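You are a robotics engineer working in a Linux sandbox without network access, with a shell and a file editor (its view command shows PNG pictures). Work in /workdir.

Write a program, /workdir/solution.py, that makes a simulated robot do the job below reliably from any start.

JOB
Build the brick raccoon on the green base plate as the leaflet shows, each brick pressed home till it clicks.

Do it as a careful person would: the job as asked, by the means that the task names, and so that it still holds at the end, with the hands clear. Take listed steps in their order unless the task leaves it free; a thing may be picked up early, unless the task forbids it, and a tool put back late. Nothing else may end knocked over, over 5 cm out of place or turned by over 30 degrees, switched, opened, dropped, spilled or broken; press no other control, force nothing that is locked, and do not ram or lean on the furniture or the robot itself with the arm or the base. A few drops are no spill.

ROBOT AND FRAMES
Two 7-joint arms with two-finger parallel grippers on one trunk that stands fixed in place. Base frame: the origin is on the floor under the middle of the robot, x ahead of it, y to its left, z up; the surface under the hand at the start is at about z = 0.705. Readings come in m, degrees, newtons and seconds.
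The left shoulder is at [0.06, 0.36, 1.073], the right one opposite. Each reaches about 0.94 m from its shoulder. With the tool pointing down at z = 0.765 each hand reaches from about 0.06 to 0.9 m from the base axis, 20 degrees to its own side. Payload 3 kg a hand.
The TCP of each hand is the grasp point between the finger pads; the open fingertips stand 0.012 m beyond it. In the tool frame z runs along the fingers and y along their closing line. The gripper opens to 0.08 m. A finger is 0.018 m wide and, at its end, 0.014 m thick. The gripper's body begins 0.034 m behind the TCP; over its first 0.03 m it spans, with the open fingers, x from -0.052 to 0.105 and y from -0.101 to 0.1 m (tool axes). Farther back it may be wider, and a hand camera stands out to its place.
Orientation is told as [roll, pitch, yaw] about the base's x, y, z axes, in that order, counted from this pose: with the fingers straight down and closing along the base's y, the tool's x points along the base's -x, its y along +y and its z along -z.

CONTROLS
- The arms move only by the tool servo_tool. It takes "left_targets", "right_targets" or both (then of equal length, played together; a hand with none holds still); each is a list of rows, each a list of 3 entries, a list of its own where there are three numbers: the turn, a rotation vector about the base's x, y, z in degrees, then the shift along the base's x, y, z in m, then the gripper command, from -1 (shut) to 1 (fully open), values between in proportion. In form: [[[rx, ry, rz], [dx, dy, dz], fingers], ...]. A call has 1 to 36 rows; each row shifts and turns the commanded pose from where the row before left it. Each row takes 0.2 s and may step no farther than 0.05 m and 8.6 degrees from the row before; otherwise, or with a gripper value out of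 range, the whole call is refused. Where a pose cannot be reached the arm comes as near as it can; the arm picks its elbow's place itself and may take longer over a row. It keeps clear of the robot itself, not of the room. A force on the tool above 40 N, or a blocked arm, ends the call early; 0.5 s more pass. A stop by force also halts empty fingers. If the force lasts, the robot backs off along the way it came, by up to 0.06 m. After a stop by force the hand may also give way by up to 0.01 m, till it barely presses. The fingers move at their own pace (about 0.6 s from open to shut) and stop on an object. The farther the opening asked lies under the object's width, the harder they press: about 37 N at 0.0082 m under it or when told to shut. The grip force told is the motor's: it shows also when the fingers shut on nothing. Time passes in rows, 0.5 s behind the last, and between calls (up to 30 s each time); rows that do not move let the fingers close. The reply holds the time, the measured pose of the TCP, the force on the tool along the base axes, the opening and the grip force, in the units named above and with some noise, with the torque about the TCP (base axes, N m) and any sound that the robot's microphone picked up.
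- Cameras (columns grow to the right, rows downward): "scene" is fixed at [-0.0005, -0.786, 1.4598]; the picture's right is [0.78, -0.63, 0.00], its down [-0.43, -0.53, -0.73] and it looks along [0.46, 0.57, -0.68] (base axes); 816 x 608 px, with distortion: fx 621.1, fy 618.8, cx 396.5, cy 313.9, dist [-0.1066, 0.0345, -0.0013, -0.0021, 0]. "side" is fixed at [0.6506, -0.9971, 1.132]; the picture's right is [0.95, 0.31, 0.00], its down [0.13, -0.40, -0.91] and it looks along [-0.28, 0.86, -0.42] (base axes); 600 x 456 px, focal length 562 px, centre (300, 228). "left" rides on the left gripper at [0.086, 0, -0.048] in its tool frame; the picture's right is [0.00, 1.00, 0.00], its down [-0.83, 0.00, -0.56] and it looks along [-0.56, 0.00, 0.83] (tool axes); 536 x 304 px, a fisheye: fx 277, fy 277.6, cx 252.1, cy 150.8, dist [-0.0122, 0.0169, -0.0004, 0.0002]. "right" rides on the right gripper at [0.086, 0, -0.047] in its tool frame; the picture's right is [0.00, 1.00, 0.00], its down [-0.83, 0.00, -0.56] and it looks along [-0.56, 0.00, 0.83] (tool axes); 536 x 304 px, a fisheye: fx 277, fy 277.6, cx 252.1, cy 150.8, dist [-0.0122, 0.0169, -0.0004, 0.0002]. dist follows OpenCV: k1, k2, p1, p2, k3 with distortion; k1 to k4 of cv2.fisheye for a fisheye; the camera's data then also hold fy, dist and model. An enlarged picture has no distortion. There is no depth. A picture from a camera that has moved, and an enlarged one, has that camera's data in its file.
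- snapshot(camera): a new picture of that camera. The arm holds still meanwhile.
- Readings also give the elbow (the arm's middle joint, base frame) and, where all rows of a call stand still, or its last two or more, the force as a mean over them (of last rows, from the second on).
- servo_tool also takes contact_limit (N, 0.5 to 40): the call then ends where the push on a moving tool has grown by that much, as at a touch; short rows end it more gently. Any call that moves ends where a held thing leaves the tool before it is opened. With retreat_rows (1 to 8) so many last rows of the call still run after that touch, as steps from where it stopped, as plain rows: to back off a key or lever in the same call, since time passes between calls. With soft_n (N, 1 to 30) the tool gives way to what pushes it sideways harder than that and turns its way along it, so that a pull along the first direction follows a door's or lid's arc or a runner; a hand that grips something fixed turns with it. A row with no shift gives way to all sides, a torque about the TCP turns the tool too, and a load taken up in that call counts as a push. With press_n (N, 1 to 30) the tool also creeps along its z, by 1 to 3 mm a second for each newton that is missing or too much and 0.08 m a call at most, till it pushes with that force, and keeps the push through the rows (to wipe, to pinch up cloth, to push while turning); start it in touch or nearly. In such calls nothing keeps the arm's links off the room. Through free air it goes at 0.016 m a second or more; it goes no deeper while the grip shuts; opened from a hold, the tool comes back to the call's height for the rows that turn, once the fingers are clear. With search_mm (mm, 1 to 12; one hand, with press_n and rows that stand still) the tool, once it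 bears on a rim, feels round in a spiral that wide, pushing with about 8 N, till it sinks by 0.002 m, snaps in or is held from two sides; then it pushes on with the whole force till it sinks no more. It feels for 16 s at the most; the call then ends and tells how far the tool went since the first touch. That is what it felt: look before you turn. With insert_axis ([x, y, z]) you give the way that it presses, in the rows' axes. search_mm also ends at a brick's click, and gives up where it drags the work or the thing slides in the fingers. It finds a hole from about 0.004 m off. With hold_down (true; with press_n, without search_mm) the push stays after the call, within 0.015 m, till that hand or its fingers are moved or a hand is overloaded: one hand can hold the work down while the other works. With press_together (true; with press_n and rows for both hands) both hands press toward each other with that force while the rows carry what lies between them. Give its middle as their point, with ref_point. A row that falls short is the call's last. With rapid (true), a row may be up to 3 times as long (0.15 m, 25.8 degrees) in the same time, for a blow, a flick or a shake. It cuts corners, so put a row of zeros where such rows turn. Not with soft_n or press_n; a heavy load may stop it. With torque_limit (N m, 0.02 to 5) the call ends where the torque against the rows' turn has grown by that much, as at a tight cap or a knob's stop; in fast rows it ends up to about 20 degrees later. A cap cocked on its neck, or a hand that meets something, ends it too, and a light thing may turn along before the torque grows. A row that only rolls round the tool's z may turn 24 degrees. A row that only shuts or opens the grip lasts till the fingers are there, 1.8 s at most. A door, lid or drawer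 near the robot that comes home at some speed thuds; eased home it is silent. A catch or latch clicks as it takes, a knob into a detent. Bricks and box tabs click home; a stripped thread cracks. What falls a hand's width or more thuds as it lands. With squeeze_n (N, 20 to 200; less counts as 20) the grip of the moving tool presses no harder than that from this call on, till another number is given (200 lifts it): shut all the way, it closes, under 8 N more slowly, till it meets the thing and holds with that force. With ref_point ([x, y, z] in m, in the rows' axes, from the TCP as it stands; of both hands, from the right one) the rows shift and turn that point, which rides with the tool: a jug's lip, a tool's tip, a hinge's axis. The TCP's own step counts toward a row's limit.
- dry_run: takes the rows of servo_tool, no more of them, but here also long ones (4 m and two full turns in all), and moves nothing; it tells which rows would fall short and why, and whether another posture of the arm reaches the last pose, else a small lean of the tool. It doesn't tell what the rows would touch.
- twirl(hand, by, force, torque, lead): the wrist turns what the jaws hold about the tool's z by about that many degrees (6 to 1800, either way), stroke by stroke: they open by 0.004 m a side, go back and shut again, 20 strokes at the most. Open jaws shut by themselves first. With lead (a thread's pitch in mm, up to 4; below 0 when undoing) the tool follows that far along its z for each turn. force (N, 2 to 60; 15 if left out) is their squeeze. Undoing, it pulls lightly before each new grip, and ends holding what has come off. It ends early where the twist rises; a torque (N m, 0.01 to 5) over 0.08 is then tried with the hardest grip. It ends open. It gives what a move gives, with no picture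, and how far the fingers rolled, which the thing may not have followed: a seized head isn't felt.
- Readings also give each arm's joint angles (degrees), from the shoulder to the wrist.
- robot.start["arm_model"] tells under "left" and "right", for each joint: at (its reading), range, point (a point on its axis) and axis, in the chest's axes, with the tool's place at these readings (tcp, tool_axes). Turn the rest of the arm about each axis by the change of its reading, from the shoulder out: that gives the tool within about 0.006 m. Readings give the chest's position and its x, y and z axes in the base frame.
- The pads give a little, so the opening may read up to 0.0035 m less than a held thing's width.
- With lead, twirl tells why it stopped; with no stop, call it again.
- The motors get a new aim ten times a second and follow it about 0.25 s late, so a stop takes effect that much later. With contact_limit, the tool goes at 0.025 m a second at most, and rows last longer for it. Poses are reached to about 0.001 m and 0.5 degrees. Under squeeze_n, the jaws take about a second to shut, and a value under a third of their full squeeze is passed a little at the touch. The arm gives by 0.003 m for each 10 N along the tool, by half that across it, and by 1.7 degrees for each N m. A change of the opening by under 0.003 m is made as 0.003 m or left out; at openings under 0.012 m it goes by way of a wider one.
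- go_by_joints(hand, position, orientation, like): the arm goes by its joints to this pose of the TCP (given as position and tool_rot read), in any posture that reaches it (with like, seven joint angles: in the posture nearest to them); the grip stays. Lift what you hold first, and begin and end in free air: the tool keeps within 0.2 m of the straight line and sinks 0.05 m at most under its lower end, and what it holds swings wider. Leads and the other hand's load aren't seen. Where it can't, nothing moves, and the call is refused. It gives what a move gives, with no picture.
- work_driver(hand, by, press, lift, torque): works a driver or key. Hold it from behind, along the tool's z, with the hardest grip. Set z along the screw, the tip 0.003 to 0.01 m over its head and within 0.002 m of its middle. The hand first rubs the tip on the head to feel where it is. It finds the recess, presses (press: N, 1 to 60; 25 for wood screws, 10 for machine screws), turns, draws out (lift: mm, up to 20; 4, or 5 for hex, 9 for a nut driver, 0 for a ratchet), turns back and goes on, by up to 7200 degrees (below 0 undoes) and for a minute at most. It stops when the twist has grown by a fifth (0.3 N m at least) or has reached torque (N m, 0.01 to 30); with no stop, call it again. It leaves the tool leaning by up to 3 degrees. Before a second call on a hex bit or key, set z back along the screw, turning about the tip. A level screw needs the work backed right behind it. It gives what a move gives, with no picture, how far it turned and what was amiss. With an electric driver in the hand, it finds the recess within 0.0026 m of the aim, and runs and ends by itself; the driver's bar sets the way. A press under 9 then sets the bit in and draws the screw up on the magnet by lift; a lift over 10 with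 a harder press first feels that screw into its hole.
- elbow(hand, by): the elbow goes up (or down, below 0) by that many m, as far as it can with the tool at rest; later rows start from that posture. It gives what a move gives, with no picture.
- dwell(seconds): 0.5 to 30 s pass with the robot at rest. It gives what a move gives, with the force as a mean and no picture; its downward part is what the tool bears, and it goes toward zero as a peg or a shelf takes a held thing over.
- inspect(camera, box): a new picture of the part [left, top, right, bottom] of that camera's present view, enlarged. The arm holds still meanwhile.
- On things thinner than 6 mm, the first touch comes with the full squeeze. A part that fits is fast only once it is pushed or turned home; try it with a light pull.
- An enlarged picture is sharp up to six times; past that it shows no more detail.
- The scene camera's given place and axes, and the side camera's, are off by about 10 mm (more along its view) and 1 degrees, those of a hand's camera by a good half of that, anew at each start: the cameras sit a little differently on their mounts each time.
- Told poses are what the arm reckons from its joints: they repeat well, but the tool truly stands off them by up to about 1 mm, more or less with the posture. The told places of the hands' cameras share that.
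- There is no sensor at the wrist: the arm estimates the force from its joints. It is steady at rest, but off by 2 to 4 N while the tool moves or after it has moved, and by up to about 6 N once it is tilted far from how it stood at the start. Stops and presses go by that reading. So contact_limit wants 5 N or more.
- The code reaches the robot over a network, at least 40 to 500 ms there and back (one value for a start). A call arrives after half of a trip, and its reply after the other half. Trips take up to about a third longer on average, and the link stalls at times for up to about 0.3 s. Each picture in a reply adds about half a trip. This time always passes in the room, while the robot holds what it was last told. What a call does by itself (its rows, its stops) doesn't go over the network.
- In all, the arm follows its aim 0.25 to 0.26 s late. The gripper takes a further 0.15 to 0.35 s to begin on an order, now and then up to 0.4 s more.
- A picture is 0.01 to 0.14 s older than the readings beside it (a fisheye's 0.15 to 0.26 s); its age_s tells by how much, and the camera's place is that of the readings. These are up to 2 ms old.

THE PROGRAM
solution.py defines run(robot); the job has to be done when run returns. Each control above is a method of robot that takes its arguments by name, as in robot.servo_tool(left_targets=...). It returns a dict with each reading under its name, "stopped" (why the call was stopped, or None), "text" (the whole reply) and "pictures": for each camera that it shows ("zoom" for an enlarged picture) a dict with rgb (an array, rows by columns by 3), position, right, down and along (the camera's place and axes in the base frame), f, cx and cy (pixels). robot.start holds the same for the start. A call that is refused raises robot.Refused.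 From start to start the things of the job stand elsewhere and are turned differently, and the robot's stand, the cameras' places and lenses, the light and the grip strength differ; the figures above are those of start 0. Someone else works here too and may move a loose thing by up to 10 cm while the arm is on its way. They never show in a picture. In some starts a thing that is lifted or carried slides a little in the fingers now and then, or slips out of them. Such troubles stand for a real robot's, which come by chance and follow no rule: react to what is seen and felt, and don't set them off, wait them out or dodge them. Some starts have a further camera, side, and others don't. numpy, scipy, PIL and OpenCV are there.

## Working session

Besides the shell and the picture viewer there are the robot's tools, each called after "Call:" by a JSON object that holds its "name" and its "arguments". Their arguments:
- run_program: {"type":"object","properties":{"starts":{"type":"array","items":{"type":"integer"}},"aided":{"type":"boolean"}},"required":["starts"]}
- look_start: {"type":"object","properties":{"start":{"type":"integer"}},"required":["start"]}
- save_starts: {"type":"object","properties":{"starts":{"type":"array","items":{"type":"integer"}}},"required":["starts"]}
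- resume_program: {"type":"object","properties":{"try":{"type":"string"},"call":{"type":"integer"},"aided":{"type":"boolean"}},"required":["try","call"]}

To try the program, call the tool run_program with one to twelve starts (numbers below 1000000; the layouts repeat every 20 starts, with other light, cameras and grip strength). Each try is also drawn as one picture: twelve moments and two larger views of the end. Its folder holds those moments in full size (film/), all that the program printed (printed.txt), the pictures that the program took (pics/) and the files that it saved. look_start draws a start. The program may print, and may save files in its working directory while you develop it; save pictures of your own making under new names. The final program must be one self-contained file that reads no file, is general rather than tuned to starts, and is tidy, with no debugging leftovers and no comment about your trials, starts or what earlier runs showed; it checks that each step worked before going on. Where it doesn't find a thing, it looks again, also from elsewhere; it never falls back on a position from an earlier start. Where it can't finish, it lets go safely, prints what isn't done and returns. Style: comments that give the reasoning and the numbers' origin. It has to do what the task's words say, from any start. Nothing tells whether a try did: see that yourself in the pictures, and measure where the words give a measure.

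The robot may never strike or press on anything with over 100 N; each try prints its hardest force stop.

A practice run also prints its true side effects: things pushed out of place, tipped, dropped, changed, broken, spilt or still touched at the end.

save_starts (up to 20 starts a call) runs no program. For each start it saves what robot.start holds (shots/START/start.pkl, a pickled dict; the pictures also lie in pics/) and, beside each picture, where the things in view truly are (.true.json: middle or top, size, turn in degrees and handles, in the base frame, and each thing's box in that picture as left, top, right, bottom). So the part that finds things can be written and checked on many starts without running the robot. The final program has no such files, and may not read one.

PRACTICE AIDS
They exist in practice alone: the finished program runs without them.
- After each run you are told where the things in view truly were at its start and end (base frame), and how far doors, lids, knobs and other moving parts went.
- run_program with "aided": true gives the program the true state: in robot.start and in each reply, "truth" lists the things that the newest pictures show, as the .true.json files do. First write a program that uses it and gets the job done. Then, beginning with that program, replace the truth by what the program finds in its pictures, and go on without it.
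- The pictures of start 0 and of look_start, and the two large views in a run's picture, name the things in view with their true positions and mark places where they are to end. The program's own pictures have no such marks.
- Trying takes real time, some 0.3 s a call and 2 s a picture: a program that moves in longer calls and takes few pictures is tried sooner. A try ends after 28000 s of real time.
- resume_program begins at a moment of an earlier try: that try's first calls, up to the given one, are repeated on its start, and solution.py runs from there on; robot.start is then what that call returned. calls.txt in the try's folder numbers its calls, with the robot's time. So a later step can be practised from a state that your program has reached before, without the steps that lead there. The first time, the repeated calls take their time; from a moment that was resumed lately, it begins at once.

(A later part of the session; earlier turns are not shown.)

```bash
cd /workdir; cat src/28_strays.py src/30_scene.py src/40_arm.py
```

```text
class AllRound:
    """Views of one place from several sides, for finding a fallen brick there, whichever way up it lies."""

    CUBE_TURNS = Rotation.create_group("O")
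    # The search, stage by stage: how far off an edge still counts (pixels of 0.7 mm), how many poses go on, and
    # how often each of them is shaken.
    STAGES = ((6, 3000, 8), (6, 600, 25), (3, 150, 50), (1, 40, 80))

    def __init__(self, sights, point, known):
        self.sights, self.point, self.known = sights, point, known
        self.layers = []
        for colours in sights:
            edges = EdgeMaps(colours.view, point)
            view = edges.view
            green, neutral = (cv2.resize(mask.astype(np.float32), view.rgb.shape[:2], interpolation=cv2.INTER_AREA)
                              for mask in (colours.green, colours.neutral))
            # Where a known brick shows, the fallen one may be before or behind it: that speaks for neither.
            taken = np.zeros(green.shape, bool)
            for solid, T in known:
                taken |= silhouette(view, solid, T, 1.5 * MM) & (solid is not SHAPES["plate"])
            maps = edges.maps * ~taken * (cv2.blur(green, (5, 5)) < 0.9)
            spread = {}
            for reach in range(1, 7):
                spread[reach] = np.maximum(maps, 0.35 * taken).astype(np.float32)
                maps = np.array([0.15 * m + 0.85 * cv2.dilate(m, np.ones((3, 3))) for m in maps])
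            self.layers.append((view, spread, cv2.GaussianBlur(np.where(taken, 0.5, neutral).astype(np.float32), (0, 0), 2)))

    @staticmethod
    def pixels(view, q):
        side = len(view.rgb)
        return [(q[..., k] / q[..., 2] * np.float32(view.f) + np.float32(view.centre[k] + 0.5)).astype(np.int32).clip(0, side - 1)
                for k in (1, 0)]

    def rate(self, model, turns, middles, reach):
        """How well edges and colours bear out the model, for each of its turns about and places of its middle."""
        solid, total = model.parts[0][0], 0.0
        use = model.stud < (0 if reach > 1 else np.inf)
        points = np.vstack([model.points[use] - solid.middle, 0.75 * (solid.corners - solid.middle), [(0, 0, 0)]])
        count = use.sum()
        for view, spread, body in self.layers:
            axes = (turns.as_matrix().transpose(0, 2, 1) @ view.pose[:3, :3]).astype(np.float32)
            centres = ((middles - view.eye) @ view.pose[:3, :3]).astype(np.float32)
            q = points.astype(np.float32) @ axes + centres[:, None]
            rows, columns = self.pixels(view, q)
            along = model.tangents[use].astype(np.float32) @ axes
            along = along[..., :2] - q[:, :count, :2] * (along[..., 2:] / q[:, :count, 2:])
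            bins = np.round(np.arctan2(along[..., 0], -along[..., 1]) * EdgeMaps.BINS / (2 * np.pi)).astype(int) % EdgeMaps.BINS
            sight = -(axes @ unit(centres)[..., None])[..., 0]
            facing = np.maximum(sight @ model.face_a[use].T, sight @ model.face_b[use].T) > np.where(model.stud[use] < 0, 0.12, 0.3)
            strength = spread[reach][bins + EdgeMaps.BINS * (model.stud[use] >= 0), rows[:, :count], columns[:, :count]]
            total += (strength * facing).sum(1) / facing.sum(1) + 0.5 * body[rows[:, count:], columns[:, count:]].mean(1)
        return total / len(self.layers)

    def places(self, random, floor):
        """Random places for a brick's middle: off the floor, outside the known things, and brick-coloured."""
        places = self.point + random.uniform(-0.07, 0.07, (300000, 3))
        places = places[places[:, 2] > floor + 7 * MM]
        colour = sum(body[tuple(self.pixels(view, (places - view.eye) @ view.pose[:3, :3]))] for view, _, body in self.layers)
        places = places[np.argsort(-colour)[:15000]]
        for solid, T in self.known:
            places = places[(carry(inverse(T), places) @ solid.normals.T - solid.offsets).max(1) > 6 * MM]
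        return places[:2000]

    def find(self, shape, floor):
        """The best fit of the shape, from random poses that are shaken at random and keep what rates better."""
        solid, random = SHAPES[shape], np.random.default_rng(0)
        sparse = Model([(solid, np.eye(4))], 8 * MM, 6)
        middles = self.places(random, floor).repeat(10, 0)
        turns = Rotation.from_quat(random.normal(size=(len(middles), 4)))
        for reach, count, shakes in self.STAGES:
            ratings = self.rate(sparse, turns, middles, reach)
            best = np.argsort(-ratings)[:count]
            ratings, turns, middles = ratings[best], turns[best], middles[best]
            for _ in range(shakes):
                steps = random.normal(size=(2, len(best), 3)) * random.uniform(0.2, 1, (2, len(best), 1)) * (reach + 1) * 0.6 * MM
                # Now and then a pose is laid on another face, as the outline may fit that way too.
                flips = self.CUBE_TURNS[random.integers(24, size=len(best))].as_rotvec() * (random.random((len(best), 1)) < 0.2)
                tried = Rotation.from_rotvec(steps[0] / solid.high[0]) * turns * Rotation.from_rotvec(flips), middles + steps[1]
                rated = self.rate(sparse, *tried, reach)
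                better = (rated > ratings)[:, None]
                turns = Rotation.from_quat(np.where(better, tried[0].as_quat(), turns.as_quat()))
                middles, ratings = np.where(better, tried[1], middles), np.maximum(rated, ratings)
        self.debug = ratings, turns, middles
        T = pose(middles[ratings.argmax()], turns[int(ratings.argmax())].as_matrix()) @ pose(-solid.middle)
        return self.judge(shape, T)

    def judge(self, shape, T):
        views = [colours.view for colours in self.sights]
        T = fit_model(MODELS[shape], T, views, [2 * MM] * 3 + [5] * 3, reach=2 * MM, blockers=self.known).pose
        # The arm's poses err by up to 1 mm, differently for each view; so each view is judged with that leeway.
        fits = [fit_model(MODELS[shape], T, [view], [0.7 * MM] * 3 + [0.5] * 3, blockers=self.known) for view in views]
        return T, float(np.concatenate([fit.support for fit in fits] + [[0.0]]).mean())


CLUTTER_HEIGHT = 0.27   # taken for all other things on the table: the top of the leaflet, the tallest of them


def box_of(solid, T):
    """The upright box round a solid: x, y, heading (radians), half length, half width and the height of its top."""
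    points = carry(T, solid.hull)
    middle, length, width, heading = box_round(points)
    return (*middle, np.radians(heading), length / 2, width / 2, points[:, 2].max())


def level_gaps(points, boxes):
    """How far each point is outside each box, seen from above."""
    dx, dy = (points[:, None, k] - boxes[:, k] for k in (0, 1))
    c, s = np.cos(boxes[:, 2]), np.sin(boxes[:, 2])
    return np.maximum(np.abs(dx * c + dy * s) - boxes[:, 3], np.abs(dy * c - dx * s) - boxes[:, 4])


def clearance(points, boxes):
    """The least room between the points and the boxes, beside or above them."""
    if not len(boxes):
        return np.inf
    return float(np.maximum(level_gaps(points, boxes), points[:, None, 2] - boxes[:, 5]).min())


class Scene:
    """All that is known about the table: the plate with what is built on it, the loose bricks and the obstacles."""

    def __init__(self, plate):
        self.plate, self.table = plate, plate[2, 3]
        self.trays, self.loose, self.built = [], [], []
        self.clutter = np.zeros((0, 6))
        self.model = MODELS["plate"]

    def parts(self, slots=None):
        """The plate and the bricks on it as solids with their poses in the base frame."""
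        slots = self.built if slots is None else slots
        return [(SHAPES["plate"], self.plate)] + [(slot.solid, self.plate @ slot.pose) for slot in slots]

    def count_built(self, count):
        """Take the leaflet's first so many bricks as built."""
        self.built = RACCOON[:count]
        self.model = Model([(SHAPES["plate"], np.eye(4))] + [(slot.solid, slot.pose) for slot in self.built])
        self.name_colours()

    def floor_at(self, point):
        in_tray = any((np.abs(carry(inverse(T), point)[:2]) < TRAY_HALF).all() for T in self.trays)
        return self.table + TRAY_FLOOR * in_tray

    def rims(self):
        """The trays' rims as boxes, with 1 mm more each side for how well they are known."""
        boxes = []
        for T, axis, sign in itertools.product(self.trays, (0, 1), (1, -1)):
            middle = T[:2, 3] + sign * TRAY_HALF[axis] * T[:2, axis]
            boxes.append((*middle, np.radians(yaw_of(T) + 90 * axis), RIM_WIDTH / 2 + MM,
                          TRAY_HALF[1 - axis] + RIM_WIDTH / 2, self.table + RIM_HEIGHT))
        return boxes

    def boxes(self, loose=None, slots=None):
        """Boxes round the rims, the building and the loose bricks: all as they are, or only those given."""
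        bricks = [(brick.solid, brick.pose) for brick in (self.loose if loose is None else loose)]
        return np.array(self.rims() + [box_of(*part) for part in self.parts(slots) + bricks])

    def set_clutter(self, cells):
        self.clutter = np.array([(x, y, 0, CELL / 2, CELL / 2, self.table + CLUTTER_HEIGHT) for x, y, _ in cells]).reshape(-1, 6)

    def work_area(self, points, margin=0.0):
        """Which points lie in the strip of the table that the trays and the plate take up, grown by the margin."""
        rows = [T[0, 3] + sign * TRAY_HALF[0] for T in self.trays for sign in (1, -1)]
        rows += [self.plate[0, 3] + reach for reach in ((-0.05, 0.05) if self.trays else (-0.2, 0.1))]
        return (points[..., 0] > min(rows) - margin) & (points[..., 0] < max(rows) + margin)

    def notice(self, colours, fingers, wanted):
        """Bring the loose bricks up to date from a view. Returns those seen in it and the unexplained patches."""
        view, blockers = colours.view, self.parts() + fingers
        for brick in list(self.loose):
            inside = silhouette(view, brick.solid, brick.pose, -3 * MM, upper=True)
            if view.shows(view.project(brick.middle), 10) and inside.any() and colours.wood[inside].mean() > 0.5:
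                self.loose.remove(brick)
        found, patches = find_bricks(colours, self.floor_at, wanted, blockers, self.loose)
        seen = []
        for brick in found:
            known = [other for other in self.loose if brick.overlaps(other)]
            if known and brick.grain > 0.7 * known[0].grain and brick.quality < known[0].quality - 0.08:
                # A poorer sight than the one before tells only about the colour.
                if known[0].shape == brick.shape:
                    known[0].shades += brick.shades
                continue
            if known and known[0].shape == brick.shape:
                brick.shades += known[0].shades
            self.loose = [other for other in self.loose if other not in known] + [brick]
            seen.append(brick)
        self.name_colours()
        return seen, patches

    def name_colours(self):
        """Deal out the colours that are still wanted of each shape by the bricks' brightness."""
        for shape in QUARTERS:
            bricks = [brick for brick in self.loose if brick.shape == shape]
            wanted = [slot.colour for slot in RACCOON if slot.shape == shape and slot not in self.built]
            for brick in bricks:
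                brick.colour = None
            if bricks and wanted:
                costs = np.array([[brick.unlikeness(colour) ** 2 for colour in wanted] for brick in bricks])
                for row, column in zip(*linear_sum_assignment(costs)):
                    bricks[row].colour = wanted[column] if costs[row, column] < 0.27 ** 2 else None

    def missing(self):
        """How many of the bricks still to be built haven't been found."""
        return len(RACCOON) - len(self.built) - sum(brick.colour is not None for brick in self.loose)

    def borders_agree(self, colours, plate, blockers):
        """Whether the green ends where this pose puts the plate's sides; the studs alone fit a whole pitch off too."""
        view, half = colours.view, SHAPES["plate"].high
        solids = [(slot.solid, plate @ slot.pose) for slot in self.built] + blockers
        for axis, sign, (outward, green) in itertools.product((0, 1), (1, -1), ((-4 * MM, 1), (13 * MM, 0))):
            points = np.full((15, 3), PLATE_HEIGHT)
            points[:, axis], points[:, 1 - axis] = sign * (half[axis] + outward), np.linspace(-0.85, 0.85, 15) * half[1 - axis]
            points = carry(plate, points)
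            points = points[view.shows(view.project(points), 4)]
            for solid, T in solids:
                points = points[~solid.hides(carry(inverse(T), points), carry(inverse(T), view.eye), 3 * MM)]
            if len(points) >= 4 and abs(colours.at(colours.green, points).mean() - green) > 0.6:
                return False
        return True

    def track(self, colours, blockers, wide=False):
        """Find the building in a view, near its last place or (wide) anywhere. Returns the fit, or None."""
        view = colours.view
        blockers = blockers + [(brick.solid, brick.pose) for brick in self.loose if norm(brick.middle - self.plate[:3, 3]) < 0.15]
        starts, shifts = [spun(self.plate, a) for a in (0, -2, 2, -4, 4)], lattice(9 * MM, 9 * MM)
        if wide:
            rows, columns = np.nonzero(colours.green)
            green = view.on_level(np.stack([columns, rows], 1), self.table + PLATE_HEIGHT)
            green = green[(np.linalg.norm(green - self.plate[:3, 3], axis=1) < 0.2) & self.work_area(green, 0.08)]
            if len(green) < 200:
                return None
            middle = pose(np.append(np.median(green[:, :2], 0), self.table), self.plate[:3, :3])
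            starts, shifts = [spun(middle, a) for a in range(-90, 90, 3)], lattice(0.04, 0.04, step=2 * MM)
        best = None
        for _, start in EdgeMaps(view, carry(self.plate, self.model.middle)).best(self.model, starts, shifts, 2 + 3 * wide, blockers):
            fit = fit_model(self.model, start, [view], [4 * MM, 4 * MM, MM, 0.3, 0.3, 3], reach=2 * MM, blockers=blockers)
            if fit.quality > (best.quality if best else 0.5) and self.borders_agree(colours, fit.pose, blockers):
                best = fit
        if best:
            self.plate = pose(np.append(best.pose[:2, 3], self.table), yaw=yaw_of(best.pose))
        return best


FINGERS_DOWN = np.diag([-1.0, 1.0, -1.0])
WIDEST = 0.08
SHUT = 0.0


def tool_pose(place, yaw=0.0, pitch=0.0, roll=0.0):
    """A pose of the TCP; the angles count from fingers down, as in the readings."""
    return pose(place, Rotation.from_euler("xyz", [roll, pitch, yaw], degrees=True).as_matrix() @ FINGERS_DOWN)


def heading_of(tool):
    """Yaw of a tool pose, taken from its closing line, which stays level when the hand pitches."""
    return float(np.degrees(np.arctan2(-tool[0, 1], tool[1, 1])))


class Link:
    """Makes the robot's calls and counts the sounds that their replies tell of."""

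    def __init__(self, robot):
        self.robot, self.start, self.sounds = robot, robot.start, collections.Counter()

    def call(self, name, **arguments):
        reply = getattr(self.robot, name)(**arguments)
        for heard in re.findall(r"heard:.*", reply["text"]):
            self.sounds.update(re.findall(r"click|pop", heard))
        return reply

    @property
    def joined(self):
        """How many bricks are home, going by ear: each clicks as it gets there and pops if it comes loose."""
        return self.sounds["click"] - self.sounds["pop"]


class Arm:
    """One arm with its gripper and camera. The rows of servo_tool build on the commanded pose, kept in `aim`."""

    def __init__(self, link, side):
        self.link, self.side, self.reply = link, side, link.start
        self.sign = 1 if side == "left" else -1
        self.lens = link.start["pictures"][side]
        self.mount = inverse(self.tool) @ camera_pose(self.lens)
        self.correction = np.eye(4)
        self.opening = WIDEST
        self.aim = self.tool
        joints = link.start["arm_model"][side]
        points = np.array(joints["point"])
        self.shoulder = np.array(link.start["chest position"]) + points[0]
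        self.stretch = norm(points[3] - points[1]) + norm(points[4] - points[3])
        to_wrist = points[4] - joints["tcp"]
        self.wrist_behind = -float(to_wrist @ joints["tool_axes"][2])
        self.wrist_aside = float(np.sqrt(to_wrist @ to_wrist - self.wrist_behind ** 2))

    @property
    def tool(self):
        roll, pitch, yaw = self.reply[self.side + "_tool_rot"]
        return tool_pose(self.reply[self.side + "_position"], yaw, pitch, roll)

    @property
    def width(self):
        return self.reply[self.side + "_grip_width"]

    @property
    def force(self):
        return np.array(self.reply[self.side + "_ft_force"])

    def slack(self, tool):
        """By how much the wrist stays within the stretched arm's length at this pose."""
        apart = tool[:3, 3] - self.wrist_behind * tool[:3, 2] - self.shoulder
        along = apart @ tool[:3, 2]
        return self.stretch - np.hypot(along, norm(apart - along * tool[:3, 2]) - self.wrist_aside)

    def bearing(self, place):
        return float(np.degrees(np.arctan2(*(place - self.shoulder)[1::-1])))

    def twist(self, tool):
        """The last joint's angle at this pose, counted from the middle of its range (-209 to 119 degrees)."""
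        return wrap(heading_of(tool) - self.bearing(tool[:3, 3]) + 45 * self.sign)

    def reaches(self, tool):
        """The last joint has 164 degrees each way, of which 20 are left for the elbow's swing."""
        return self.slack(tool) > 12 * MM and abs(self.twist(tool)) < 144

    def drawn_in(self, tool):
        """The pose, moved toward the shoulder as far as it takes to be reached at ease."""
        inward = unit((self.shoulder - tool[:3, 3]) * [1, 1, 0])
        for _ in range(60):
            if self.slack(tool) > 25 * MM:
                break
            tool = pose(inward * 0.01) @ tool
        return tool

    def between(self, start, end, pace):
        """Poses along a straight way, turning the way round that keeps the last joint within its range."""
        yaw = heading_of(start)
        sweep = self.twist(end) - self.twist(start) + wrap(self.bearing(end[:3, 3]) - self.bearing(start[:3, 3]))
        lean = turn_vector(turn(UP, -yaw - sweep) @ end[:3, :3] @ start[:3, :3].T @ turn(UP, yaw))
        shift = end[:3, 3] - start[:3, 3]
        count = int(max(1, np.ceil(norm(shift) / pace), np.ceil((abs(sweep) + norm(lean)) / 8.0)))
        return [pose(start[:3, 3] + share * shift,
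                     turn(UP, yaw + share * sweep) @ turn(lean, share) @ turn(UP, -yaw) @ start[:3, :3])
                for share in np.arange(1, count + 1) / count]

    def follow(self, poses, pushing=False, **options):
        """Play the poses as rows; False if the arm was stopped or fell short."""
        for first in range(0, len(poses), 36):
            rows = []
            for T in poses[first:first + 36]:
                rows.append([turn_vector(T[:3, :3] @ self.aim[:3, :3].T).round(5).tolist(),
                             (T[:3, 3] - self.aim[:3, 3]).round(7).tolist(), 2 * self.opening / WIDEST - 1])
                self.aim = T
            self.reply = self.link.call("servo_tool", **{self.side + "_targets": rows}, **options)
            miss = 0.0 if pushing else norm((self.tool - self.aim)[:3, 3])
            if self.reply["stopped"] or "commanded pose is now" in self.reply["text"] or miss > 6 * MM:
                self.aim = self.tool        # the next rows build on where the arm has got to
                return False
            # The joints move in ticks that scatter the TCP by about 0.3 mm round its command. Making up for
            # each miss in full would double that, so small misses go into a running mean.
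            if not pushing:
                self.aim = blend(self.aim, self.tool, 1.0 if miss > 1.5 * MM else 0.35)
        return True

    def go(self, *targets, opening=None, pace=0.04, rest=1, **options):
        """Straight ways through the targets, at `pace` m a row, with `rest` still rows to settle."""
        self.opening = self.opening if opening is None else opening
        poses = [self.aim]
        for target in targets:
            poses += self.between(poses[-1], target, pace)
        return self.follow(poses[1:] + poses[-1:] * rest, **options)

    def home_in(self, target, tolerance, tries):
        """Go to a pose close by, anew while the TCP stands farther beside it than the tolerance."""
        for _ in range(tries):
            if norm((self.tool - target)[:2, 3]) < tolerance and norm((self.tool - target)[:3, 3]) < 1.0 * MM:
                break
            self.go(target)

    def raise_elbow(self):
        """Left alone, the elbow drifts sideways from move to move, till a joint of the shoulder is at its end."""
        sideways = unit(np.cross(UP, self.tool[:3, 3] - self.wrist_behind * self.tool[:3, 2] - self.shoulder))
        if abs((self.reply[self.side + "_elbow"] - self.shoulder) @ sideways) > 0.06:
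            self.reply = self.link.call("elbow", hand=self.side, by=0.2)

    @property
    def wound_up(self):
        """Whether the first and third joint have swung half round against each other, near to their ends."""
        return abs(self.reply[self.side + "_joint angles"][2]) > 90

    def unwind(self):
        """Take the plain posture of the resting place, with the upper arm and the forearm untwisted."""
        self.reply = self.link.call("go_by_joints", hand=self.side, position=self.reply[self.side + "_position"],
                                    orientation=self.reply[self.side + "_tool_rot"], like=[-21, -27, 0, 149, 0, 58, -21])
        self.aim = self.tool

    def fingers(self):
        """The fingers as they stand now, as solids that hide things from the camera."""
        half = self.width / 2
        spans = [(-0.01, 0.0095, half - 0.5 * MM, half + 0.016), (-0.04, -0.008, half + 0.004, half + 0.028)]
        return [(block((-0.011, min(sign * a, sign * b), low), (0.011, max(sign * a, sign * b), high)), self.tool)
                for low, high, a, b in spans for sign in (1, -1)]

    def look(self, point, radius):
        """An enlarged picture with the point in its middle and `radius` round it."""
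        sight = carry(inverse(self.tool @ self.mount @ self.correction), point)
        depth = max(sight[2], 0.02)
        reply = self.link.call("inspect", camera=self.side, box=zoom_box(self.lens, sight[:2] / depth, radius / depth))
        return View(reply["pictures"]["zoom"], self.correction)


def zoom_box(lens, middle, half):
    """The fisheye box whose enlargement is the square round `middle` (both as tangents of the view angle).

    The enlargement is the smallest undistorted square about the box, so a flat box sets it by its width.
    """
    rows, columns = lens["rgb"].shape[:2]
    matrix = np.array([[lens["f"], 0, lens["cx"]], [0, lens["fy"], lens["cy"]], [0, 0, 1]])

    def misses(box):
        grid = np.array([[(x, box[2] + y) for x in np.linspace(box[0], box[1], 5) for y in (-8, 8)]])
        flat = cv2.fisheye.undistortPoints(grid, matrix, np.asarray(lens["dist"], float))[0]
        low, high = flat.min(0), flat.max(0)
        return [low[0] - middle[0] + half, high[0] - middle[0] - half, (low[1] + high[1]) / 2 - middle[1]]

    left, right, row = least_squares(misses, [columns * 0.4, columns * 0.6, rows / 2], diff_step=1e-3,
                                     bounds=([0, 40, 8], [columns - 40, columns, rows - 8])).x
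    return [int(min(left, right - 30)), int(row - 8), int(np.ceil(right)), int(row + 8)]
```

```bash
cd /workdir; cat src/50_plan.py
```

```text
TIP = 12 * MM           # the fingertips stand so far beyond the TCP
HOVER = 30 * MM         # a brick this far over its seat clears the studs of its neighbours by 6 mm
RELEASE = 7 * MM        # the fingers open by this much to let go


@functools.lru_cache(None)
def hand_points(opening):
    """Points on the hand's underside, in the tool frame. The sizes are from pictures of one hand taken by the other."""
    half = opening / 2
    patches = [(-0.0095, 0.0095, sign * half, sign * (half + 0.0155), TIP, 0.005) for sign in (1, -1)]        # pads
    patches += [(-0.011, 0.011, sign * half, sign * (half + 0.027), -0.012, 0.011) for sign in (1, -1)]      # knuckles
    patches += [(-0.03, 0.03, -0.102, 0.102, -0.034, 0.02),         # housing
                (-0.052, 0.105, -0.022, 0.022, -0.036, 0.022),      # camera, and the plug on the other side
                (-0.055, 0.055, -0.06, 0.06, -0.1, 0.03)]           # wrist
    return np.array([(x, y, z) for x0, x1, y0, y1, z, step in patches
                     for x in np.linspace(x0, x1, int(np.ceil(abs(x1 - x0) / step)) + 1)
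                     for y in np.linspace(y0, y1, int(np.ceil(abs(y1 - y0) / step)) + 1)])


# A way to hold a brick: the TCP's pose in the brick's frame. Only a firm grip is fit to press with.
Grip = collections.namedtuple("Grip", "pose width cost firm")


def upright_grips(shape):
    """Fingertips 7.5 mm over a brick's underside pass the studs it is pressed onto. At 10.8 mm they pass the rim
    beside a brick in a tray, at 15.8 mm beside one on the table. A slope's low lip takes them at 2.5 mm."""
    grips = []
    for quarter in range(4):
        along, across = SHAPES[shape].high[[quarter % 2, 1 - quarter % 2]]
        lipped = shape == "slope" and quarter % 2
        offsets = np.arange(-int(along / (6 * MM)), int(along / (6 * MM)) + 1) * 5 * MM
        for tips, offset in itertools.product([2.5 * MM] if lipped else [7.5 * MM, 10.8 * MM, 15.8 * MM], offsets):
            T = pose(yaw=90 * quarter) @ tool_pose((offset, 0, tips + TIP))
            on_roof = shape == "slope" and not lipped and T[0, 3] > (12 * MM - tips) * 1.3 + 5 * MM
            if across < 0.03 and not on_roof:
                cost = abs(tips - 7.5 * MM) / (3 * MM) + abs(offset) / (8 * MM)
                grips.append(Grip(T, round(2 * (across + BEVEL), 4), cost, offset == 0 and 7 * MM < tips < 11 * MM))
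    return sorted(grips, key=lambda grip: grip.cost)


GRIPS = {shape: upright_grips(shape) for shape in QUARTERS}


class Move:
    """An arm takes a brick by a grip and brings it to `goal`: its slot, or (slot None) a free spot."""

    def __init__(self, arm, brick, grip, opening, cost, goal=None, slot=None):
        self.arm, self.brick, self.grip, self.opening = arm, brick, grip, opening
        self.cost, self.goal, self.slot = cost, goal, slot

    def to(self, goal, cost, slot=None):
        return Move(self.arm, self.brick, self.grip, self.opening, self.cost + cost, goal, slot)


def cheapest(moves):
    return min(moves, key=lambda move: move.cost, default=None)


class Planner:
    """Chooses the brick, the arm and the grip. Costs count about one for each millimetre of room that is lacking."""

    def __init__(self, scene, arms):
        self.scene, self.arms = scene, arms

    def strain(self, arm, tool, points):
        """What speaks against this pose: a stretched arm, a wound-up wrist, the leaflet or toys near the hand."""
        near = clearance(points, self.scene.clutter)
        return (max(0.0, 0.04 - arm.slack(tool)) / 0.01 + max(0.0, abs(arm.twist(tool)) - 110) / 20
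                + 3 * max(0.0, -arm.sign * tool[1, 3]) + max(0.0, 0.01 - near) / (1.5 * MM))

    def holds(self, brick, boxes, firm_only=False):
        """The moves that get hold of a brick among the boxes, easiest grips first."""
        boxes = boxes[level_gaps(brick.middle[None], boxes)[0] < 0.17]
        for grip in GRIPS[brick.shape]:
            tool = brick.pose @ grip.pose
            arms = [arm for arm in self.arms if arm.reaches(tool)]
            if not arms or firm_only and not grip.firm:
                continue
            # The fingers open as far as leaves equal room inside and outside of them.
            room, opening = max((min(gap, clearance(carry(tool, hand_points(grip.width + 2 * gap)), boxes)), grip.width + 2 * gap)
                                for gap in (2 * MM, 3 * MM, 4.5 * MM))
            if room > 1.3 * MM:
                for arm in arms:
                    strain = self.strain(arm, tool, carry(tool, hand_points(opening)))
                    yield Move(arm, brick, grip, opening, grip.cost + max(0.0, 3.3 - room / MM) * 2 + strain)

    def landing(self, move, goal, boxes):
        """The cost of letting go of the move's brick at this pose, or None if the hand can't get there."""
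        tool = goal @ move.grip.pose
        if not move.arm.reaches(tool):
            return None
        points = carry(tool, hand_points(move.grip.width + RELEASE))
        return self.strain(move.arm, tool, points) if clearance(points, boxes) > 1.5 * MM else None

    def others(self, *bricks):
        return [other for other in self.scene.loose if other not in bricks]

    def seatings(self, move, slot, boxes):
        """The ways in which a held brick goes into the slot."""
        for quarter in range(0, 4, QUARTERS[slot.shape]):
            goal = self.scene.plate @ slot.pose @ pose(yaw=90 * quarter)
            cost = self.landing(move, goal, boxes)
            if cost is not None:
                yield move.to(goal, cost, slot)

    def direct(self, brick, slot, boxes):
        return cheapest(seating for move in self.holds(brick, boxes, True) for seating in self.seatings(move, slot, boxes))

    def spots(self, brick, near, boxes):
        """Free places for the brick, nearest first. All lie between the trays' outer corners, so on the table."""
        scene = self.scene
        corners = [carry(T, lattice(1, 1, step=1) * np.append(TRAY_HALF, 0)) for T in scene.trays]
        corners = np.vstack(corners + [[other.middle for other in scene.loose + [brick]], [scene.plate[:3, 3]]])
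        outline = cv2.convexHull(corners[:, :2].astype(np.float32))
        grid = level_grid(scene.plate[:3, 3], (0.3, 0.6), 0.015, scene.table).reshape(-1, 3)
        grid = grid[level_gaps(grid, np.vstack([boxes, scene.clutter])).min(1) > norm(brick.solid.high[:2]) + 12 * MM]
        grid = [spot for spot in grid if cv2.pointPolygonTest(outline, (spot[0], spot[1]), True) > 0.02]
        return sorted((np.append(spot[:2], scene.floor_at(spot)) for spot in grid), key=lambda spot: norm(spot - near))

    def shift(self, brick, serves, moves=None):
        """A move that sets the brick down where `serves(brick there, boxes)` holds."""
        boxes = self.scene.boxes(self.others(brick))
        moves = sorted(self.holds(brick, boxes) if moves is None else moves, key=lambda move: move.cost)
        moves = [move for arm in self.arms for move in [m for m in moves if m.arm is arm][:4]]
        spots = self.spots(brick, 0.5 * (brick.middle + self.scene.plate[:3, 3]), boxes) if moves else []
        best, tried = None, []
        for spot in spots:
            if any(norm(spot - other) < 0.04 for other in tried):
                continue
            tried.append(spot)
            for yaw in (0, 45, -45, 90, -90, 135, -135, 180):
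                there = Brick(brick.shape, pose(spot, yaw=yaw_of(brick.pose) + yaw), 1, 0, 0)
                costs = [self.landing(move, there.pose, boxes) for move in moves]
                move = cheapest(m.to(there.pose, c + abs(yaw) / 180 + len(tried) / 4) for m, c in zip(moves, costs) if c is not None)
                if move and (best is None or move.cost < best.cost):
                    after = serves(there, boxes)
                    if after and (best is None or move.cost + after.cost < best.cost):
                        best = move.to(move.goal, after.cost)
            if best and best.cost < min(move.cost for move in moves) + len(tried) / 4 + 1.5:
                break
        return best

    def stays_handy(self, brick, boxes):
        """A hold that the brick will still offer beside the finished raccoon."""
        finished = np.vstack([boxes, self.scene.boxes([], RACCOON)])
        return cheapest(self.holds(brick, finished, True))

    def free_up(self, bricks, serves):
        """A move that sets one of the bricks down where it serves, or else takes a neighbour out of its way."""
        move = cheapest(filter(None, (self.shift(brick, serves) for brick in bricks)))
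        pairs = [(brick, other) for brick in bricks for other in self.others(brick) if norm(other.middle - brick.middle) < 0.11]
        pairs.sort(key=lambda pair: (not any(self.holds(pair[0], self.scene.boxes(self.others(*pair)))),
                                     norm(pair[0].middle - pair[1].middle)))
        for _, other in pairs:
            move = move or self.shift(other, self.stays_handy)
        return move

    def next_move(self, slot):
        """The next move toward filling the slot, or None."""
        scene = self.scene
        bricks = [brick for brick in scene.loose if (brick.colour, brick.shape) == (slot.colour, slot.shape)]
        directs = [move for move in (self.direct(brick, slot, scene.boxes(self.others(brick))) for brick in bricks) if move]
        # Once the building has grown by this brick, the hand may not get down beside it any more.
        now, grown = scene.boxes([]), scene.boxes([], scene.built + [slot])
        for brick in scene.loose:
            if norm(brick.middle - scene.plate[:3, 3]) < 0.2 and any(self.holds(brick, now)) and not any(self.holds(brick, grown)):
                move = cheapest(move for move in directs if move.brick is brick) or self.free_up([brick], self.stays_handy)
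                if move:
                    return move
        # Bricks near the plate go first for the same reason.
        move = min(directs, key=lambda move: move.cost + 10 * min(norm(move.brick.middle - scene.plate[:3, 3]), 0.25), default=None)
        if move and move.cost < 12:
            return move
        detour = self.free_up(bricks, lambda there, boxes: self.direct(there, slot, boxes))
        return detour if detour and (move is None or detour.cost + 6 < move.cost) else move

    def thumb(self, slot, offset, active):
        """The arm and the pose in which its shut fingertips stand on a built brick's studs, or None."""
        studs = self.scene.plate @ slot.pose @ pose(slot.solid.studs.mean(0) + [offset, 0, 0])
        boxes, choices = self.scene.boxes(), []
        for quarter, arm in itertools.product(range(4), self.arms):
            tool = studs @ tool_pose((0, 0, TIP + MM), 90 * quarter)      # by touch, they reach 1 mm farther
            points = carry(tool, hand_points(SHUT))
            if arm.reaches(tool) and clearance(points + 2 * MM * UP, boxes) > 2.5 * MM:
                turning = abs(arm.twist(tool) - arm.twist(arm.tool)) / 180
                choices.append((self.strain(arm, tool, points) + turning + 2 * (arm is not active), arm, tool))
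        return min(choices, key=lambda choice: choice[0])[1:] if choices else None

    def face(self):
        """The plate looks the same turned half round; build the way round that is easier on the arms."""
        def effort(plate):
            tools = [[plate @ slot.pose @ pose(yaw=-yaw_of(slot.pose) + half) @ GRIPS["2x2"][0].pose for half in (0, 180)]
                     for slot in RACCOON]
            return sum(min(self.strain(arm, tool, carry(tool, hand_points(0.04))) + 10 * (not arm.reaches(tool)) for tool in pair)
                       for pair in tools for arm in self.arms)
        self.scene.plate = min((self.scene.plate, self.scene.plate @ pose(yaw=180)), key=effort)

    def route(self, arm, goal, load):
        """Poses of a way to the goal that keeps as low as the things on the table allow.

        load: points of what the hand holds, in the tool frame. The hand turns on the way, or before it sets out,
        or short of the goal, whichever keeps it lowest.
        """
        scene, start = self.scene, arm.aim
        points = np.vstack([hand_points(round(max(arm.width, arm.opening), 3)), load])
        boxes = scene.boxes()
        short = pose(unit((arm.shoulder - goal[:3, 3]) * [1, 1, 0]) * 0.07) @ goal
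        ways = []
        for stops in ([goal], [pose(start[:3, 3], goal[:3, :3]), goal], [short, goal]):
            way = [start]
            for stop in stops:
                way += arm.between(way[-1], stop, 0.035)
            heights = []
            for T in way:
                hand = carry(T, points)
                lacking = [scene.table + 0.035 - hand[:, 2].min(), 0.0]
                for group, beside, over in ((boxes, 0.02, 5 * MM), (scene.clutter, 0.0, 0.0)):
                    lacking.append(np.where(level_gaps(hand, group) < beside, group[:, 5] + over - hand[:, 2:], 0).max(initial=0))
                heights.append(T[2, 3] + max(lacking))
            count = np.arange(len(way))
            heights = (np.array(heights) - 0.03 * (np.abs(count - count[:, None]) - 1).clip(0)).max(1)
            ways.append((heights.max() + 0.002 * len(way), [pose(np.append(T[:2, 3], z), T[:3, :3]) for T, z in zip(way, heights)]))
        way = min(ways, key=lambda item: item[0])[1]
        return arm.between(start, way[0], 0.035) + way[1:] + arm.between(way[-1], goal, 0.035)
```

```bash
cd /workdir; sed -n 1,270p src/60_build.py
```

```text
# Where a brick is tried, along the tool's x and y, if it lands on top of the studs. It finds its way onto them
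# from about 0.8 mm off, and the pictures are least sure along x, toward the camera.
NUDGES = sorted(lattice(2.8 * MM, 1.4 * MM, step=0.7 * MM), key=lambda shift: norm(shift * [1, 1.5, 0]))
SEATED = 2 * MM         # a brick that is on its studs but not yet home stands 2.7 to 3.5 mm high
STUD_FORCE = 2.7        # newtons; each stud takes 2.5 to 2.7 to go in
HARDEST = 33.0          # newtons; at 40 the robot stops the arm, and a little before that the pads start to slide


# What a push came to: whether the brick clicked, whether the studs have at least taken it, and where the TCP was
# at the first touch.
Push = collections.namedtuple("Push", "clicked taken touch")


class Stuck(Exception):
    """The job can't go on."""


def held_pose(view, arm, shape, expected, blockers):
    """Fit of the brick in the fingers. It can have slid along the pads and turned about the closing line only."""
    model, axes = MODELS[shape], arm.tool[:3, :3]
    starts = [spun(expected, a, axes[:, 1], arm.tool[:3, 3]) for a in (0, -4, 4, -8, 8, -13, 13, -19, 19, -26, 26)]
    found = EdgeMaps(view, arm.tool[:3, 3], 0.45 * MM).best(model, starts, lattice(12 * MM, 0, 10 * MM, MM) @ axes.T, 3, blockers)
    fits = [fit_model(model, start, [view], [3 * MM, 0.7 * MM, 3 * MM, 0.1, 3, 0.2], axes, blockers=blockers)
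            for start in [expected] + [T for _, T in found]]
    # On a long brick, a fit one stud off is nearly as good; the grip as it was last seen has the benefit of the doubt.
    turned = max(fits, key=lambda fit: fit.quality - 5 * norm(fit.pose[:3, 3] - expected[:3, 3]))
    # From the camera's side, 4 degrees of turn can look like 0.4 mm of shift. So the known turn stands unless
    # it fits worse, and clearly so if the brick has not slid.
    start = pose(carry(turned.pose, model.middle) - expected[:3, :3] @ model.middle, expected[:3, :3])
    same = fit_model(model, start, [view], [3 * MM, 0.7 * MM, 3 * MM, 0.1, 0.03, 0.2], axes, blockers=blockers)
    slid = norm((same.pose - expected)[:3, 3]) > 1.8 * MM
    return same if same.quality > turned.quality - (0.08 if slid else 0.2) else turned


class Builder:
    """Does the job: looks the table over, then fetches and presses brick after brick."""

    def __init__(self, robot):
        self.link = Link(robot)
        self.arms = [Arm(self.link, "left"), Arm(self.link, "right")]
        self.active = None
        self.scene = self.planner = None
        self.move = None        # the move under way
        self.held = None        # its brick while that is in the hand, with its pose in the tool frame
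        self.sightings = 0      # how many pictures have shown it so
        self.fresh = []         # the bricks seen from close by since anything was last touched
        self.hanging = False    # whether the last picture showed the building lifted by the held brick

    # Moving about

    def park(self, arm):
        rest = tool_pose((0.42, arm.sign * 0.5, 1.05))
        if self.planner:
            arm.follow(self.planner.route(arm, rest, self.load()))
        else:
            arm.go(rest)
        if arm.wound_up:
            arm.unwind()
        arm.raise_elbow()

    def load(self):
        """Points of the held brick in the tool frame."""
        return carry(self.held.pose, self.held.solid.hull) if self.held else np.zeros((0, 3))

    def travel(self, arm, goal, opening=None, rest=1):
        """Go to a pose over all that is in the way. Only one arm is over the work at a time."""
        if self.active not in (None, arm):
            self.park(self.active)
        self.active = arm
        arm.opening = arm.opening if opening is None else opening
        arrived = arm.follow(self.planner.route(arm, goal, self.load()) + [goal] * rest)
        if not arrived and arm.wound_up:
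            self.park(arm)
            arrived = arm.follow(self.planner.route(arm, goal, self.load()) + [goal] * rest)
        arm.raise_elbow()
        return arrived

    def rise(self, arm, by):
        return arm.go(pose(by * UP) @ arm.aim, pace=0.025)

    # Looking

    def overlook(self, arm, point, radius=0.23):
        """A view from 0.36 m above. With the hand pitched by 20 degrees, the camera looks nearly straight down."""
        goal = arm.drawn_in(tool_pose((point[0] + 0.02, point[1], self.scene.table + 0.305), 0, 20))
        self.travel(arm, goal, None if self.held else WIDEST, rest=2)
        return Colours(arm.look(np.append(point[:2], self.scene.table), radius))

    def lifted_clear(self, tool):
        """The pose, raised till the open hand is 10 mm clear of everything."""
        obstacles = np.vstack([self.scene.boxes(), self.scene.clutter])
        while clearance(carry(tool, hand_points(WIDEST)), obstacles) < 0.01:
            tool = pose(0.01 * UP) @ tool
        return tool

    def look_round(self, point):
        """Views of a point from four sides, 0.27 m off and 44 degrees from the vertical."""
        arm, views = self.arm_for(point), []
        for twist in (-135, -45, 45, 135):
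            tool = tool_pose((0, 0, 0), arm.bearing(point) - 45 * arm.sign + twist, -10)
            camera = tool @ arm.mount
            tool = arm.drawn_in(pose(point - 0.27 * camera[:3, 2] - camera[:3, 3]) @ tool)
            self.travel(arm, self.lifted_clear(tool), WIDEST, rest=2)
            views.append(Colours(arm.look(point, 0.085)))
        return views

    def find_plate(self):
        """A first place for the plate, from the left hand sweeping the middle of the table."""
        arm, table = self.arms[0], 0.705
        self.active = arm
        for x, y in ((0.62, 0.0), (0.55, 0.0), (0.62, 0.2), (0.6, -0.15), (0.42, 0.0)):
            arm.go(arm.drawn_in(tool_pose((x - 0.12, y + 0.1, 1.03), 0, 5)), rest=2)
            fit = find_bare_plate(arm.look(np.array([x, y, table]), 0.27), table)
            if fit:
                return pose(np.append(fit.pose[:2, 3], table), yaw=yaw_of(fit.pose))
        raise Stuck("the green plate was not found")

    def calibrate(self, arm):
        """Find how the arm's camera sits on its hand, from four slanted views of the bare plate."""
        for _ in range(3):
            plate, views, plates = self.scene.plate[:3, 3], [], []
            for yaw, pitch, roll in ((0, 0, 20), (-45, 12, 0), (0, 0, -20), (45, -12, 0)):
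                tool = tool_pose((0, 0, 0), arm.bearing(plate) / 2 + yaw, pitch, roll)
                camera = tool @ arm.mount
                self.travel(arm, arm.drawn_in(pose(plate - 0.23 * camera[:3, 2] - camera[:3, 3]) @ tool), rest=2)
                view = arm.look(plate, 0.115)
                fit = find_bare_plate(view, self.scene.table)
                if fit:
                    views.append(view)
                    plates.append(fit.pose)
            if len(views) == 4:
                correction, found, miss = solve_mount(views, plates)
                if miss < 0.6 * MM:
                    arm.correction, self.scene.plate = correction, found
                    return found[2, 3]
            # The views disagree: the plate may have been moved meanwhile.
            fit = find_bare_plate(self.overlook(arm, plate).view, self.scene.table)
            if fit:
                self.scene.plate = pose(np.append(fit.pose[:2, 3], self.scene.table), yaw=yaw_of(fit.pose))
        raise Stuck(f"the {arm.side} camera could not be calibrated on the plate")

    def survey(self):
        """Calibrate the cameras and find the plate, the trays, the bricks and what else stands on the table."""
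        self.park(self.arms[1])
        scene = self.scene = Scene(self.find_plate())
        self.planner = Planner(scene, self.arms)
        levels, above, behind = [], [], []
        for arm in self.arms:
            levels.append(self.calibrate(arm))
            plate = scene.plate[:3, 3]
            for y in (0.09, 0.3, 0.51):
                above.append((self.overlook(arm, plate + [-0.09, arm.sign * y, 0]), arm.fingers()))
            self.travel(arm, arm.drawn_in(tool_pose((plate[0] + 0.02, plate[1] + arm.sign * 0.25, 1.05))), rest=2)
            behind.append((Colours(arm.look(plate + [0.15, arm.sign * 0.25, 0], 0.33)), arm.fingers()))
        scene.table = scene.plate[2, 3] = np.mean(levels)
        scene.trays = find_trays([colours for colours, _ in above], plate - [0.05, 0, 0], scene.table)
        for colours, fingers in above:
            scene.notice(colours, fingers, lambda points: scene.work_area(points, 0.045))
        known = scene.parts() + [(brick.solid, brick.pose) for brick in scene.loose]
        scene.set_clutter(find_clutter([(colours, known + fingers) for colours, fingers in above + behind],
                                       plate * [1, 0, 1], scene.table))
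        self.planner.face()
        if scene.missing():
            self.search()

    def arm_for(self, point):
        """The arm that is at work if it can look down on the point, or else the one on that side."""
        over = tool_pose((point[0], point[1], self.scene.table + 0.2))
        if self.active and self.active.slack(over) > 0.02 and self.active.sign * point[1] > -0.2:
            return self.active
        return self.arms[int(point[1] < 0)]

    def search(self, around=None):
        """Look for the missing bricks: first around a point, then all over the table."""
        scene = self.scene
        rows = [np.mean([T[0, 3] for T in scene.trays] or [scene.plate[0, 3]]) + x for x in (-0.06, 0.06)]
        points = [np.array([x, y, scene.table]) for x in rows for y in (0.0, 0.28, 0.55, -0.28, -0.55)]
        if around is not None:
            points = [around] + sorted(points, key=lambda point: norm(point - around))
        for point in points:
            arm = self.arm_for(point)
            colours = self.overlook(arm, point, 0.2)
            if norm((point - scene.plate[:3, 3])[:2]) < 0.15:
                scene.track(colours, arm.fingers()) or scene.track(colours, arm.fingers(), wide=True)
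            scene.notice(colours, arm.fingers(), lambda points: scene.work_area(points, 0.07))
            if not scene.missing():
                return

    def examine(self, move):
        """Look at the move's brick and its neighbours from 0.1 m above, with the hand turned as it will grip."""
        arm, brick, scene = move.arm, move.brick, self.scene
        if arm.wound_up and arm is self.active:
            self.park(arm)
        over = pose(0.09 * UP) @ brick.pose @ move.grip.pose
        points = carry(over, hand_points(WIDEST))
        while clearance(points, scene.boxes()) < 0.01:
            over, points = pose(0.01 * UP) @ over, points + 0.01 * UP
        self.travel(arm, over, move.opening, rest=2)
        colours = Colours(arm.look(brick.middle, brick.solid.high[0] + 0.065))
        seen, _ = scene.notice(colours, arm.fingers(), lambda points: np.linalg.norm(points - brick.middle, axis=-1) < 0.075)
        self.fresh += seen
        if not any(other.overlaps(brick) for other in seen):
            if brick in scene.loose:
                scene.loose.remove(brick)
            self.search(brick.middle)

    def find_building(self, arm):
        """Find the plate again after it was moved."""
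        plate = self.scene.plate[:3, 3]
        for shift in ((-0.03, 0, 0), (-0.08, 0.08, 0), (0.03, -0.08, 0)):
            colours = self.overlook(arm, plate + shift, 0.2)
            fit = self.scene.track(colours, self.in_the_way(arm)) or self.scene.track(colours, self.in_the_way(arm), wide=True)
            if fit:
                return fit
        raise Stuck("the plate was not found again")

    def in_the_way(self, arm):
        return arm.fingers() + ([(self.held.solid, arm.tool @ self.held.pose)] if self.held else [])

    # Handling

    def holding(self, move):
        """The pads give, so the opening reads up to 3.5 mm less than the brick's width."""
        return -4 * MM < move.arm.width - move.grip.width < 1.5 * MM

    def pick(self, move):
        arm, brick = move.arm, move.brick
        tool = brick.pose @ move.grip.pose
        above = pose((brick.pose[2, 3] + 0.033 + TIP - tool[2, 3]) * UP) @ tool
        self.fresh = []
        if not (self.travel(arm, above, move.opening) and arm.go(tool, contact_limit=9)):
            self.rise(arm, 0.04)
            return False
        arm.go(arm.aim, opening=SHUT, rest=1)
        if not self.holding(move):
            arm.go(arm.aim, opening=move.opening, rest=1)
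            self.rise(arm, 0.04)
            return False
        self.scene.loose.remove(brick)
        # The pads have turned the brick square to them and centred it; its lean about the closing line has stayed.
        lean = turn_vector(inverse(arm.tool)[:3, :3] @ tool[:3, :3])[1]
        brick.pose = pose(axes=turn((0, 1, 0), lean)) @ inverse(move.grip.pose)
        self.move, self.held, self.sightings = move, brick, 0
        return True

    def let_go(self, move):
        arm = move.arm
        arm.go(arm.aim, opening=move.grip.width + RELEASE, rest=1)
        self.held, self.hanging = None, False

    def lost(self, move):
        """The brick has slipped out; it will lie somewhere below."""
        self.held = None
        move.arm.opening = WIDEST
        self.search(move.arm.tool[:3, 3])

    def sight(self, arm):
        """A view that takes in the held brick and what is under it: all from 12 to 66 degrees off the tool's axis."""
        return Colours(arm.look(carry(arm.tool, (0.01, 0, 0.045)), 0.06))

    def measure_grip(self, arm, view):
        """Update the held brick's pose in the fingers; False if it can't be made out."""
        brick = self.held
        fit = held_pose(view, arm, brick.shape, arm.tool @ brick.pose, arm.fingers() + self.scene.parts())
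        if fit.quality < 0.4:
            return False
        # One picture tells the pose to about 0.4 mm. Unless the brick has slid, the mean of all counts.
        seen = inverse(arm.tool) @ fit.pose
```

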